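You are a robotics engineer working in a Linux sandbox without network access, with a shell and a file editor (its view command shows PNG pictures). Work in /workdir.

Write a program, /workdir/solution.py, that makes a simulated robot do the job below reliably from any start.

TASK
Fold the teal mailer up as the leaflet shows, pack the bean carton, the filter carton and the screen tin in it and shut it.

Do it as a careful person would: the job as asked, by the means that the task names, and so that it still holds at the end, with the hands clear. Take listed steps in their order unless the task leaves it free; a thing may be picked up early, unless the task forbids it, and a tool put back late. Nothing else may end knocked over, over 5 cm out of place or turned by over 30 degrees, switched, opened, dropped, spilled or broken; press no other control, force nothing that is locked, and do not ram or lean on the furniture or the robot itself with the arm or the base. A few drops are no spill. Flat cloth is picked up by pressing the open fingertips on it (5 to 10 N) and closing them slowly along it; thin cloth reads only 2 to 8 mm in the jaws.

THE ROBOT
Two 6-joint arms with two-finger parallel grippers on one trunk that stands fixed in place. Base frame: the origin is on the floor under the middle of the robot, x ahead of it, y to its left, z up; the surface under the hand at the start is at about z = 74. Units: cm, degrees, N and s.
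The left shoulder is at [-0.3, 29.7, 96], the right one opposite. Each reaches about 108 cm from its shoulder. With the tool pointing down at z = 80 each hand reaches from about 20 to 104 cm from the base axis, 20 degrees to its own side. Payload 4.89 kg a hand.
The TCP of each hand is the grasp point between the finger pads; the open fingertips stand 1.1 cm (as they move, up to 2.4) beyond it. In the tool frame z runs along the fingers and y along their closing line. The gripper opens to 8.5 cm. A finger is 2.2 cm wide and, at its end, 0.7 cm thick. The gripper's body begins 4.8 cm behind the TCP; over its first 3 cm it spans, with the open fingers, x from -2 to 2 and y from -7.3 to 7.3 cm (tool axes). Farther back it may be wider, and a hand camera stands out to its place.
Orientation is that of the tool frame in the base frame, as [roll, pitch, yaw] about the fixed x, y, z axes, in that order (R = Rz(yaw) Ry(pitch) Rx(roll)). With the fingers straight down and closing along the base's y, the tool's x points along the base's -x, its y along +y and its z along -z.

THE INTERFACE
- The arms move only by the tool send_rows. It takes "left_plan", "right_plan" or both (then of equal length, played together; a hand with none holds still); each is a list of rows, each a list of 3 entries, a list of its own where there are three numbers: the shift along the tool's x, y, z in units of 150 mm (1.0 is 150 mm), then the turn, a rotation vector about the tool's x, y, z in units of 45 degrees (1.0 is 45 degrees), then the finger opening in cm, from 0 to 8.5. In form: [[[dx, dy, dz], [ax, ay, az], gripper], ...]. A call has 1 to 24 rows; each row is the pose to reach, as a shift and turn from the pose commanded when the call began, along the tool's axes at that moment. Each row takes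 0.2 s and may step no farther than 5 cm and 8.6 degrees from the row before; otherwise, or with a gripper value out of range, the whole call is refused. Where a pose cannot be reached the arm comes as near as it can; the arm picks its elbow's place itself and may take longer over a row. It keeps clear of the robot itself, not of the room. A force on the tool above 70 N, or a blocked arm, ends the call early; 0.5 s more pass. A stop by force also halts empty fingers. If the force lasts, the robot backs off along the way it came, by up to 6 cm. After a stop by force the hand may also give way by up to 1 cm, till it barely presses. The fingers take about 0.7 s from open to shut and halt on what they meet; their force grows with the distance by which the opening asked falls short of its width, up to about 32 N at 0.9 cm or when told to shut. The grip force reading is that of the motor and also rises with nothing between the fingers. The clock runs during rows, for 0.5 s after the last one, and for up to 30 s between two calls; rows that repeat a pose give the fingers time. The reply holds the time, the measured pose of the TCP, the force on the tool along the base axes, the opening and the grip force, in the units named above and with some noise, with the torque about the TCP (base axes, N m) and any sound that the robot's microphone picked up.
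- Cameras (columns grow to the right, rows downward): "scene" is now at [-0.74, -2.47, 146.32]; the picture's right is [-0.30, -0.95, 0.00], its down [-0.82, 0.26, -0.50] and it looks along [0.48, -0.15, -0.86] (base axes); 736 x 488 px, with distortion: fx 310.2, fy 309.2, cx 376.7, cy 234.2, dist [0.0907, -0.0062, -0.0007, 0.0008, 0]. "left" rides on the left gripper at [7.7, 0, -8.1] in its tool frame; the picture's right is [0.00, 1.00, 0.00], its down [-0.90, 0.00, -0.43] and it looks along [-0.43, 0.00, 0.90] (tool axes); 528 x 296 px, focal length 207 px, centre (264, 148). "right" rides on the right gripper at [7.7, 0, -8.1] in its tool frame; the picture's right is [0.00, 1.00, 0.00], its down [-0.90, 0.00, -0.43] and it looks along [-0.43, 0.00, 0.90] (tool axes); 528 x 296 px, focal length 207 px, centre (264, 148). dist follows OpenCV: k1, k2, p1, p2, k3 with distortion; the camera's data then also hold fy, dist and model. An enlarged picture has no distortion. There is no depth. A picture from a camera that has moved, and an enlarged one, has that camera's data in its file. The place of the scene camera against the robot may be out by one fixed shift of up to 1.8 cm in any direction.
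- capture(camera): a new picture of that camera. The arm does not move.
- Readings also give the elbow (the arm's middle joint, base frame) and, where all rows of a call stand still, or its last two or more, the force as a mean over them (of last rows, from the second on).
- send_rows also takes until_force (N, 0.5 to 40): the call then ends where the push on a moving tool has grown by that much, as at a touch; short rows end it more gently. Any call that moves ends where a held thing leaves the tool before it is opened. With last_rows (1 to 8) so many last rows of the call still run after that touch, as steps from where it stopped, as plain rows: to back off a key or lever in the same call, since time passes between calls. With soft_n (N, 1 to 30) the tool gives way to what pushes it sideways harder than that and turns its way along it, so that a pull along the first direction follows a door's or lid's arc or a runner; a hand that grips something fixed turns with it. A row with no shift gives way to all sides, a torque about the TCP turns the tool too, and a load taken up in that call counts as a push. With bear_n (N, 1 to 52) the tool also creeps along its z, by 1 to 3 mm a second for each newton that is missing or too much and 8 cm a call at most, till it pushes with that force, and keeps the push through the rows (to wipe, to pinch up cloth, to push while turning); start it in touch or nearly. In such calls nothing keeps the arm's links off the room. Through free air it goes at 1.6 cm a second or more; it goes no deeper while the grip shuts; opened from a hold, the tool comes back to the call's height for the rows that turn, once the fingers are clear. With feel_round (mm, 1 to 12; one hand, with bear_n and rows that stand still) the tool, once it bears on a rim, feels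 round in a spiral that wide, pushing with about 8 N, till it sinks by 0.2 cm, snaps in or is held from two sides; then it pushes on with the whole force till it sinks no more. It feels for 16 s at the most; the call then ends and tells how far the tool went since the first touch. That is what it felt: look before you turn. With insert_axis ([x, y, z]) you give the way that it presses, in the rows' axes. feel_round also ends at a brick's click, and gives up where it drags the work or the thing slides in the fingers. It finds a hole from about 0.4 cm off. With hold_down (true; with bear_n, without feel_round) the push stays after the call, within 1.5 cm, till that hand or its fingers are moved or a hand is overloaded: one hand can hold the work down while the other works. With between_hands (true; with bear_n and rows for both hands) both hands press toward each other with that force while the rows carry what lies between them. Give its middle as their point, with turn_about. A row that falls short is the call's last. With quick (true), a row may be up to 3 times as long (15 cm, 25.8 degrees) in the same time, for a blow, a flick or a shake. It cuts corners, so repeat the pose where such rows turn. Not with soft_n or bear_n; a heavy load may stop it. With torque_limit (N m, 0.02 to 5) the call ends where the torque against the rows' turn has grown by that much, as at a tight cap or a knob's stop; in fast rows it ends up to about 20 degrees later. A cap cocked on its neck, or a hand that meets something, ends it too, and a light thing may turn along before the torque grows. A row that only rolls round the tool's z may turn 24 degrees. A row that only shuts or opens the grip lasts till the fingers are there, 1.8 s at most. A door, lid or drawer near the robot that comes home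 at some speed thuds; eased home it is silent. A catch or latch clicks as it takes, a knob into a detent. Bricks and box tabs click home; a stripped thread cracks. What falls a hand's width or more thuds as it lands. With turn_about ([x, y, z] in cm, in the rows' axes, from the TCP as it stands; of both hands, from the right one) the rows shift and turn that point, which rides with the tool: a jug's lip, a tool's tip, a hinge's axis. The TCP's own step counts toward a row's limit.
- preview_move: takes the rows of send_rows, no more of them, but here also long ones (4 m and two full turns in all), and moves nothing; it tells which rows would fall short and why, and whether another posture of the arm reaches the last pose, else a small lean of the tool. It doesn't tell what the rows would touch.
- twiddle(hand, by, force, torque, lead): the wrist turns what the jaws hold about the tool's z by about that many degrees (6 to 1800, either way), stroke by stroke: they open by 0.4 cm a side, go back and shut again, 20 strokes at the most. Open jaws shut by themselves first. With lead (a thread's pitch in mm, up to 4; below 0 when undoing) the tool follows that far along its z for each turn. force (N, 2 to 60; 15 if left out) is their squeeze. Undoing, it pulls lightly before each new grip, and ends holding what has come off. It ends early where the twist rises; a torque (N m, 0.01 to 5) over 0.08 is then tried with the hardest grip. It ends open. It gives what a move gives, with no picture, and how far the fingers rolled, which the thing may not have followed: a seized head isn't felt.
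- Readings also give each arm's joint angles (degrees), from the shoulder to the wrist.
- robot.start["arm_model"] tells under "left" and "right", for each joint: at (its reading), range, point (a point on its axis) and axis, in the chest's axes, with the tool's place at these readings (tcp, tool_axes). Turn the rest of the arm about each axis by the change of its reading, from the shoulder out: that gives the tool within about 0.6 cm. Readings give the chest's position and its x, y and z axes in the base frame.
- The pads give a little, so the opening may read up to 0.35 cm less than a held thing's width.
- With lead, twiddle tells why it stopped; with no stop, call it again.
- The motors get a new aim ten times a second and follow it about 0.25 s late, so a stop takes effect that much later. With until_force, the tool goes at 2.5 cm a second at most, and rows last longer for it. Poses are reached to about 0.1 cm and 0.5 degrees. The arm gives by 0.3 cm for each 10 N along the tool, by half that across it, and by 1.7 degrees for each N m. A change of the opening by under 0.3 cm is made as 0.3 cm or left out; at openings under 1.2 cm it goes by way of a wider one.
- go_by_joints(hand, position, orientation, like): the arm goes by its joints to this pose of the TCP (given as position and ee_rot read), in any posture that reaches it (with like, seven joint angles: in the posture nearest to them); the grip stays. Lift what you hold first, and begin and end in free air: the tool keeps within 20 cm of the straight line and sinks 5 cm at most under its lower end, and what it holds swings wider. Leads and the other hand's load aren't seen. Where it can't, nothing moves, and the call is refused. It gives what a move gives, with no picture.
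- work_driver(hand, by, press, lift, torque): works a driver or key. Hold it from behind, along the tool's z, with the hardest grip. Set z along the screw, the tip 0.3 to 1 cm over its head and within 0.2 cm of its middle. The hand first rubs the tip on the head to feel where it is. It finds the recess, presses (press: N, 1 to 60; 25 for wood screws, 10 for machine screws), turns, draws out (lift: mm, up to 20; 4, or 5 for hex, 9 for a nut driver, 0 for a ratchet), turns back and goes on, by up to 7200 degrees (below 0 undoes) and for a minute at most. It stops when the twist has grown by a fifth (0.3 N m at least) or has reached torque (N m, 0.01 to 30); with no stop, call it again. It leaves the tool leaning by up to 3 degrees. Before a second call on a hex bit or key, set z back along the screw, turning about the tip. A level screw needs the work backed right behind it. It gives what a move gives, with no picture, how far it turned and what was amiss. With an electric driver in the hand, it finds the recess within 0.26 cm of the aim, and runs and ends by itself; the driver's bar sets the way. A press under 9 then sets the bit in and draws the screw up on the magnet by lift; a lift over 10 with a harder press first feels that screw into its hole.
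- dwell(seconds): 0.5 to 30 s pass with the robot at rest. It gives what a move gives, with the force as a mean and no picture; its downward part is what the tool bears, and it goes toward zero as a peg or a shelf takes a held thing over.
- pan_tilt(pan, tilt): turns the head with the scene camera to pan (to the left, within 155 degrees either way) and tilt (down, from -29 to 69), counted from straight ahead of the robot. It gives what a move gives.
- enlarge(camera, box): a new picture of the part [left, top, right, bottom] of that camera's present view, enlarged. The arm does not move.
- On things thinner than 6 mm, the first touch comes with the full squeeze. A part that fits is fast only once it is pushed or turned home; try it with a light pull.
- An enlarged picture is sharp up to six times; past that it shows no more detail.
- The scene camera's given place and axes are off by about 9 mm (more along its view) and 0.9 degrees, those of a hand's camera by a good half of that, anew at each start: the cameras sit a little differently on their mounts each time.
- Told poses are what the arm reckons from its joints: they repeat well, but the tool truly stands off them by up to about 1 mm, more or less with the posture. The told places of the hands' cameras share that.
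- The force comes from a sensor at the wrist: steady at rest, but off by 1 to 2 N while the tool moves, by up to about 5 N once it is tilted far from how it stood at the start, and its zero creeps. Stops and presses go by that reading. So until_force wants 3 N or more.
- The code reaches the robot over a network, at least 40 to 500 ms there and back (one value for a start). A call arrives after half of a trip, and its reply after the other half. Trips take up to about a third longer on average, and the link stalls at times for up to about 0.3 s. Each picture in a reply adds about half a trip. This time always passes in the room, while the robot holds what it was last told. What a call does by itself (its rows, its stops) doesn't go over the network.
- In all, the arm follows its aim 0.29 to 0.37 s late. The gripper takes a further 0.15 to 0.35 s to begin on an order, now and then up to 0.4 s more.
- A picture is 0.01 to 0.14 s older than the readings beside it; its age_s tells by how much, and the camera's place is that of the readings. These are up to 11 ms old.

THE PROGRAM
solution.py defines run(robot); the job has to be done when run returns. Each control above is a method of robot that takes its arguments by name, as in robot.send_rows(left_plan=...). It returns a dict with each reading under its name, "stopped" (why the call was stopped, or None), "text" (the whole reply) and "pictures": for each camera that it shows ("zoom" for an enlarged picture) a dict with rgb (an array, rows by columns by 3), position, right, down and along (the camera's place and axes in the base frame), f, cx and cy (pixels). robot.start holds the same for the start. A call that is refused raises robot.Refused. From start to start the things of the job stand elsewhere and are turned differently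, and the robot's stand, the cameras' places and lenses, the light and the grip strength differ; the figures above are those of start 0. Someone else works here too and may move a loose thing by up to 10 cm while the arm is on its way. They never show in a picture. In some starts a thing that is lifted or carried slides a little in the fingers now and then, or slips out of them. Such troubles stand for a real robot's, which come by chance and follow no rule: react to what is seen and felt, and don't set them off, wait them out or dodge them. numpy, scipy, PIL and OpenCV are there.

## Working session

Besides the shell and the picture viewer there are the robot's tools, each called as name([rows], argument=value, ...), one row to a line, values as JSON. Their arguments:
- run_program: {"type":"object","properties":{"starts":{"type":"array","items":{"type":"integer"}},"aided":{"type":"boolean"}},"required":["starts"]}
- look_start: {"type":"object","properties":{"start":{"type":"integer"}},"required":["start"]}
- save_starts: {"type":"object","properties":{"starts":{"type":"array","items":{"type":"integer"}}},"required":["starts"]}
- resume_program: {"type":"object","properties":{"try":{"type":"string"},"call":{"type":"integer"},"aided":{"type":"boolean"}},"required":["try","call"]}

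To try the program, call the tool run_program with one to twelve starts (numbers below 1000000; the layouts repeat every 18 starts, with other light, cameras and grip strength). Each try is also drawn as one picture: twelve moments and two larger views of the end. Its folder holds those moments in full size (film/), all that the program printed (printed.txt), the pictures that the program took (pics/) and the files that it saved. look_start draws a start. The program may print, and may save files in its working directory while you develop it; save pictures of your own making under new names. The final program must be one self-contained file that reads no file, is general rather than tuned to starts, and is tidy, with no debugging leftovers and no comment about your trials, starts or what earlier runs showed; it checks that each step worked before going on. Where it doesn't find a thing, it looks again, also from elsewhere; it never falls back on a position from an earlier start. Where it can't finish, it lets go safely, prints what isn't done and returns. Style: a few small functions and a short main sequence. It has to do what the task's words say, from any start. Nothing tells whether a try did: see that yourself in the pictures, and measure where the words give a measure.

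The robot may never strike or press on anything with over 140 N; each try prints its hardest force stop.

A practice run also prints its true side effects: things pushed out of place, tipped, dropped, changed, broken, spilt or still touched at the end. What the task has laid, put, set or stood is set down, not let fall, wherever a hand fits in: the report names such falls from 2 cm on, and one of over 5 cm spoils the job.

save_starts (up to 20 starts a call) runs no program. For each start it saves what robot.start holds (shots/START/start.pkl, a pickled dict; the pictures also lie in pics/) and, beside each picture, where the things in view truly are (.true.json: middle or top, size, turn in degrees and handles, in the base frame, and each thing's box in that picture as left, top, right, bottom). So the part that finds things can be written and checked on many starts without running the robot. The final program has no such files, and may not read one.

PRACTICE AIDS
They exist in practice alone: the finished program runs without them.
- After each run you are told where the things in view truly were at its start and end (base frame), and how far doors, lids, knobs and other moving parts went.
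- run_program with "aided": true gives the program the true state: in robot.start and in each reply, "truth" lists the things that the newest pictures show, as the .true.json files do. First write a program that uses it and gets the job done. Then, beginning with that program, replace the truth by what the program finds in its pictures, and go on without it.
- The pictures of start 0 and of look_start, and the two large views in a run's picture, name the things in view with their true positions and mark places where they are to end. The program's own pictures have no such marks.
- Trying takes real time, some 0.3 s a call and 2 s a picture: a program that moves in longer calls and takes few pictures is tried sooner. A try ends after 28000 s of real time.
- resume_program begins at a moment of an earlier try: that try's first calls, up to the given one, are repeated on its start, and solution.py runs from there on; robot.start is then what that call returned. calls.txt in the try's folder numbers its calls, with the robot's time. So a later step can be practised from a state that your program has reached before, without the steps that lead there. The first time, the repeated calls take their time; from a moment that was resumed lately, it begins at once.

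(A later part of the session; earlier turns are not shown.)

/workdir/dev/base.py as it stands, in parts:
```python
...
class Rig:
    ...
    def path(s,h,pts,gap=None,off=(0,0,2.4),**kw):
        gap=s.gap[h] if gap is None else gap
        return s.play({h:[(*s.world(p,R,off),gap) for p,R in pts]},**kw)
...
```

```bash
cd /workdir && md5sum solution.py dev/final_v3.py && wc -l solution.py && ls runs | tail -15 && ls runs/077_start221 runs/077_start221/pics runs/077_start221/film && cat dev/mont.py
```

```text
818672bee50760864c46d84724ed06b7  solution.py
818672bee50760864c46d84724ed06b7  dev/final_v3.py
1074 solution.py
074_start212
075_start212
076_start85
077_start221
077_start222
077_start223
077_start224
077_start225
077_start226
077_start227
077_start228
077_start229
077_start230
077_start231
077_start232
runs/077_start221:
calls.txt
film
film.png
pics
printed.txt
solution.py

runs/077_start221/film:
00_0s.png
01_22s.png
02_47s.png
03_84s.png
04_115s.png
05_146s.png
06_183s.png
07_238s.png
08_296s.png
09_389s.png
10_484s.png
11_594s.png

runs/077_start221/pics:
000_left.json
000_left.png
000_right.json
000_right.png
000_scene.json
000_scene.png
001_scene.json
001_scene.png
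002_zoom.json
002_zoom.png
005_left.json
005_left.png
006_right.json
006_right.png
009_left.json
009_left.png
010_right.json
010_right.png
012_zoom.json
012_zoom.png
013_left.json
013_left.png
015_right.json
015_right.png
040_zoom.json
040_zoom.png
041_left.json
041_left.png
042_right.json
042_right.png
071_zoom.json
071_zoom.png
072_left.json
072_left.png
073_right.json
073_right.png
096_left.json
096_left.png
101_zoom.json
101_zoom.png
102_left.json
102_left.png
103_right.json
103_right.png
123_right.json
123_right.png
127_zoom.json
127_zoom.png
128_left.json
128_left.png
129_right.json
129_right.png
139_right.json
139_right.png
175_zoom.json
175_zoom.png
176_left.json
176_left.png
177_right.json
177_right.png
183_left.json
183_left.png
212_zoom.json
212_zoom.png
213_left.json
213_left.png
214_right.json
214_right.png
231_zoom.json
231_zoom.png
232_left.json
232_left.png
233_right.json
233_right.png
252_zoom.json
252_zoom.png
253_left.json
253_left.png
254_right.json
254_right.png
272_zoom.json
272_zoom.png
273_left.json
273_left.png
274_right.json
274_right.png
276_zoom.json
276_zoom.png
277_right.json
277_right.png
278_right.json
278_right.png
281_zoom.json
281_zoom.png
282_right.json
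282_right.png
288_right.json
288_right.png
294_right.json
294_right.png
298_zoom.json
298_zoom.png
299_left.json
299_left.png
300_right.json
300_right.png
302_zoom.json
302_zoom.png
303_right.json
303_right.png
304_right.json
304_right.png
306_zoom.json
306_zoom.png
307_right.json
307_right.png
313_right.json
313_right.png
320_right.json
320_right.png
323_zoom.json
323_zoom.png
324_left.json
324_left.png
325_right.json
325_right.png
327_zoom.json
327_zoom.png
328_right.json
328_right.png
329_right.json
329_right.png
331_zoom.json
331_zoom.png
332_right.json
332_right.png
338_right.json
338_right.png
345_right.json
345_right.png
348_zoom.json
348_zoom.png
349_left.json
349_left.png
350_right.json
350_right.png
352_left.json
352_left.png
353_right.json
353_right.png
378_zoom.json
378_zoom.png
379_left.json
379_left.png
380_right.json
380_right.png
382_left.json
382_left.png
383_right.json
383_right.png
import sys,glob,os
from PIL import Image, ImageDraw
import numpy as np
def mont(files, out, cols=2, scale=1.0, gain=1.0):
    ims=[Image.open(f).convert('RGB') for f in files]
    if gain!=1: ims=[Image.fromarray((255*(np.array(i)/255.)**(1/gain)).astype('uint8')) for i in ims]
    w=int(max(i.width for i in ims)*scale); h=int(max(i.height for i in ims)*scale)
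    W=Image.new('RGB',(w*cols,h*((len(ims)+cols-1)//cols)))
    for k,(i,f) in enumerate(zip(ims,files)):
        s=min(w/i.width,h/i.height)
        i=i.resize((int(i.width*s),int(i.height*s)),Image.LANCZOS)
        ImageDraw.Draw(i).text((3,3),os.path.basename(f),fill=(255,255,0))
        W.paste(i,((k%cols)*w,(k//cols)*h))
    W.save(out)
if __name__=='__main__':
    mont(sys.argv[4:], sys.argv[1], int(sys.argv[2]), float(sys.argv[3]), 1.35)
```

```bash
cd /workdir && for d in runs/077_start*; do echo "== $d"; cat $d/printed.txt; done
```

```text
== runs/077_start221
== runs/077_start222
the fingers missed the bean carton: trying again
== runs/077_start223
== runs/077_start224
== runs/077_start225
the front wall did not come up: trying again
== runs/077_start226
== runs/077_start227
the fingers missed the filter carton: trying again
== runs/077_start228
== runs/077_start229
the front wall did not come up: trying again
the fingers missed the filter carton: trying again
== runs/077_start230
== runs/077_start231
the tuck flap does not go in: trying again
== runs/077_start232
```

```bash
cd /workdir && A=""; B=""; for s in $(seq 221 232); do d=runs/077_start$s; n=2; [ $s = 231 ] && n=3; f=$(ls $d/pics/*_zoom.png | tail -$n | head -1); cp $f /tmp/packed_$s.png; A="$A /tmp/packed_$s.png"; g=$(ls $d/pics/*_zoom.png | tail -1); cp $g /tmp/shut_$s.png; B="$B /tmp/shut_$s.png"; echo $s $f $g; done; python -c "
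from PIL import Image
print(Image.open('/tmp/packed_221.png').size)"; python dev/mont.py /tmp/m_packed.png 4 0.6 $A; python dev/mont.py /tmp/m_shut.png 4 0.6 $B
```

```text
221 runs/077_start221/pics/348_zoom.png runs/077_start221/pics/378_zoom.png
222 runs/077_start222/pics/370_zoom.png runs/077_start222/pics/402_zoom.png
223 runs/077_start223/pics/369_zoom.png runs/077_start223/pics/401_zoom.png
224 runs/077_start224/pics/365_zoom.png runs/077_start224/pics/398_zoom.png
225 runs/077_start225/pics/371_zoom.png runs/077_start225/pics/403_zoom.png
226 runs/077_start226/pics/345_zoom.png runs/077_start226/pics/378_zoom.png
227 runs/077_start227/pics/365_zoom.png runs/077_start227/pics/396_zoom.png
228 runs/077_start228/pics/372_zoom.png runs/077_start228/pics/403_zoom.png
229 runs/077_start229/pics/390_zoom.png runs/077_start229/pics/420_zoom.png
230 runs/077_start230/pics/348_zoom.png runs/077_start230/pics/378_zoom.png
231 runs/077_start231/pics/349_zoom.png runs/077_start231/pics/403_zoom.png
232 runs/077_start232/pics/347_zoom.png runs/077_start232/pics/378_zoom.png
(736, 486)
```

View /tmp/m_packed.png

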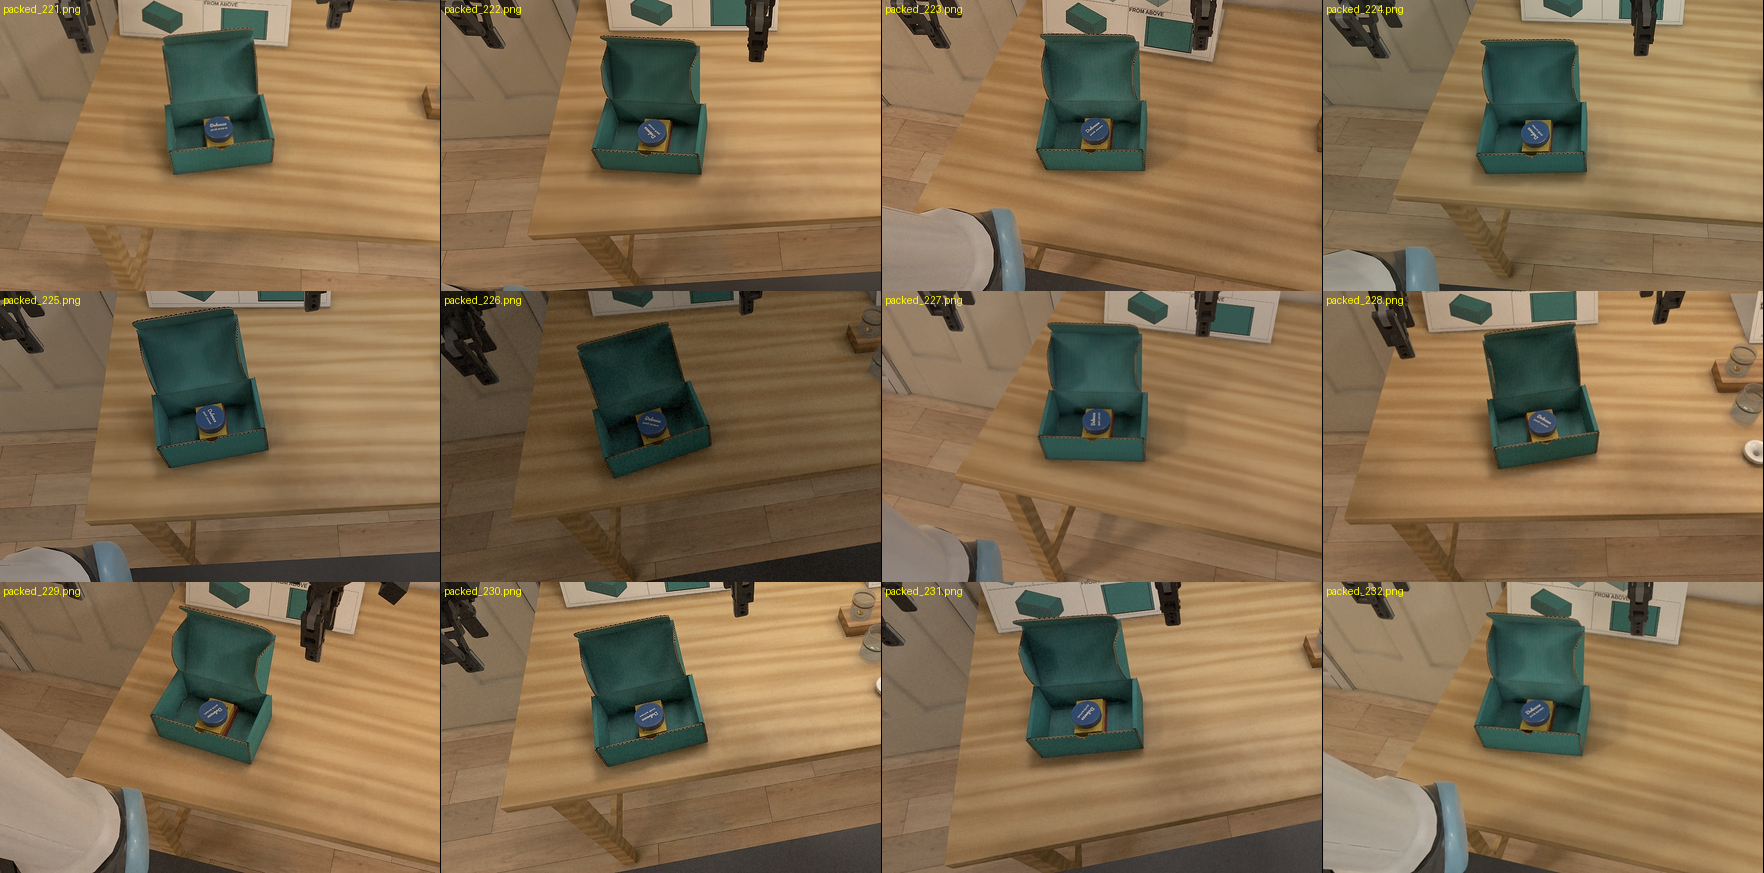

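View /tmp/m_shut.png

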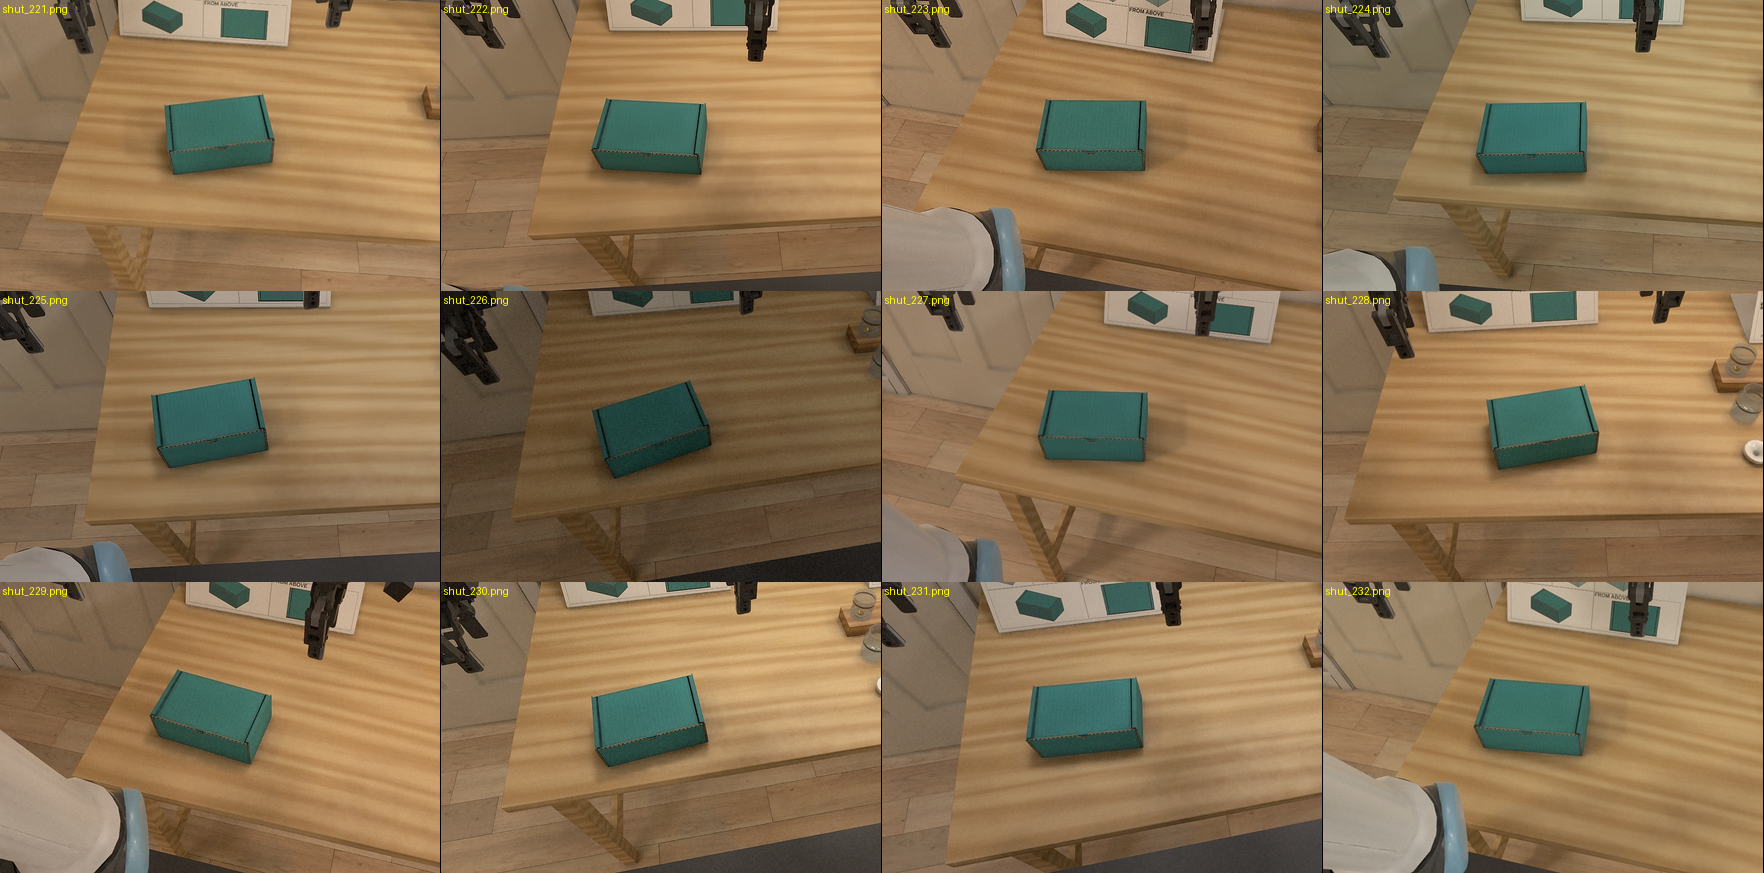

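```bash
cd /workdir && python - <<'E'
import glob,os
from PIL import Image, ImageDraw
import numpy as np
rows=[]
for s in range(221,233):
    d=f'runs/077_start{s}/pics'
    L=sorted(glob.glob(d+'/*_left.png'))
    Z=sorted(glob.glob(d+'/*_zoom.png'))
    # zooms that belong to three-camera looks
    looks=[z for z in Z if os.path.exists(f"{d}/{int(os.path.basename(z)[:3])+1:03d}_left.png")]
    print(s,[os.path.basename(z)[:3] for z in looks][-8:])
    rows.append((s,looks))
W=Image.new('RGB',(6*260,8*200))
for k,(s,looks) in enumerate(rows):
    off=1 if s==231 else 0
    sel=looks[len(looks)-4-off:len(looks)-1-off]
    for j,f in enumerate(sel):
        i=Image.open(f).convert('RGB').crop((220,110,480,310))
        i=Image.fromarray((255*(np.array(i)/255.)**(1/1.4)).astype('uint8'))
        ImageDraw.Draw(i).text((3,3),f"{s} {os.path.basename(f)}",fill=(255,255,0))
        W.paste(i,(((k%2)*3+j)*260,(k//2)*200))
W.crop((0,0,1560,1200)).save('/tmp/m_seq.png')
E
```

```text
221 ['212', '231', '252', '272', '298', '323', '348', '378']
222 ['234', '255', '275', '294', '319', '345', '370', '402']
223 ['234', '252', '273', '294', '319', '344', '369', '401']
224 ['230', '248', '269', '289', '315', '340', '365', '398']
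225 ['236', '255', '275', '296', '321', '346', '371', '403']
226 ['210', '229', '249', '270', '295', '320', '345', '378']
227 ['230', '251', '271', '297', '315', '340', '365', '396']
228 ['237', '256', '276', '297', '322', '347', '372', '403']
229 ['255', '275', '296', '321', '340', '365', '390', '420']
230 ['213', '231', '252', '273', '298', '323', '348', '378']
231 ['232', '252', '273', '298', '324', '349', '373', '403']
232 ['212', '230', '251', '272', '297', '322', '347', '378']
```

View /tmp/m_seq.png

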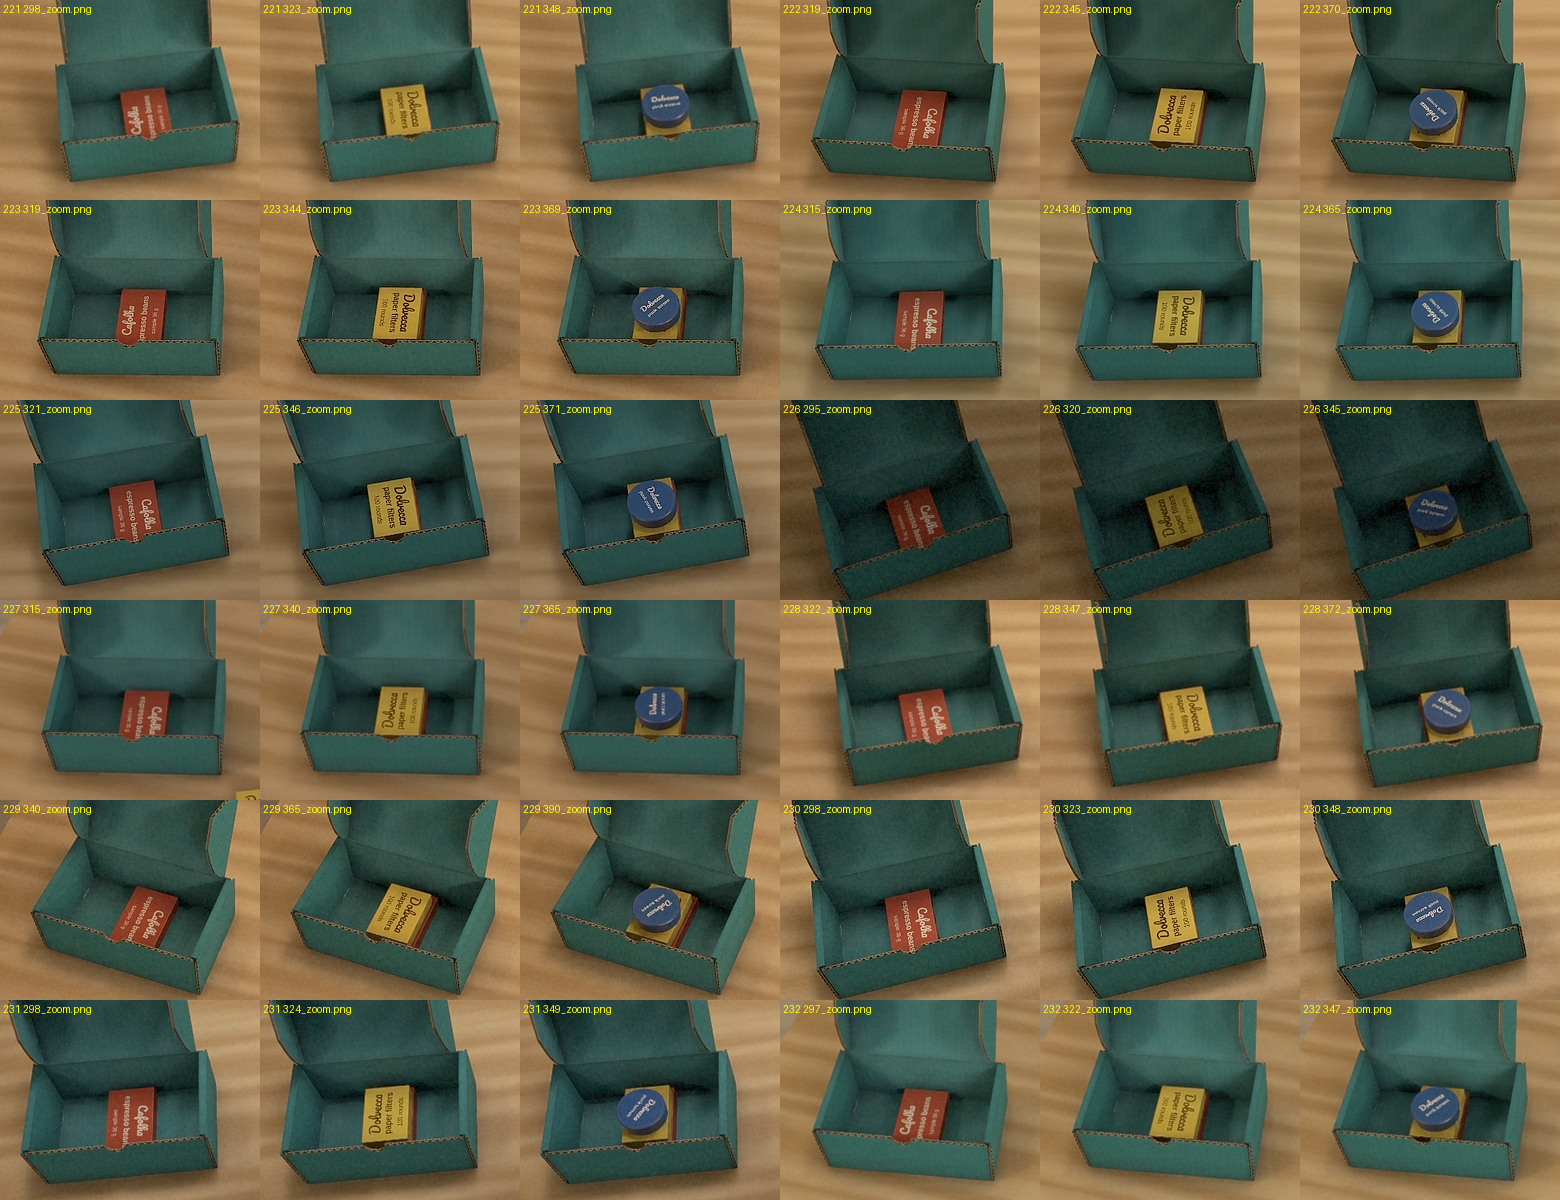

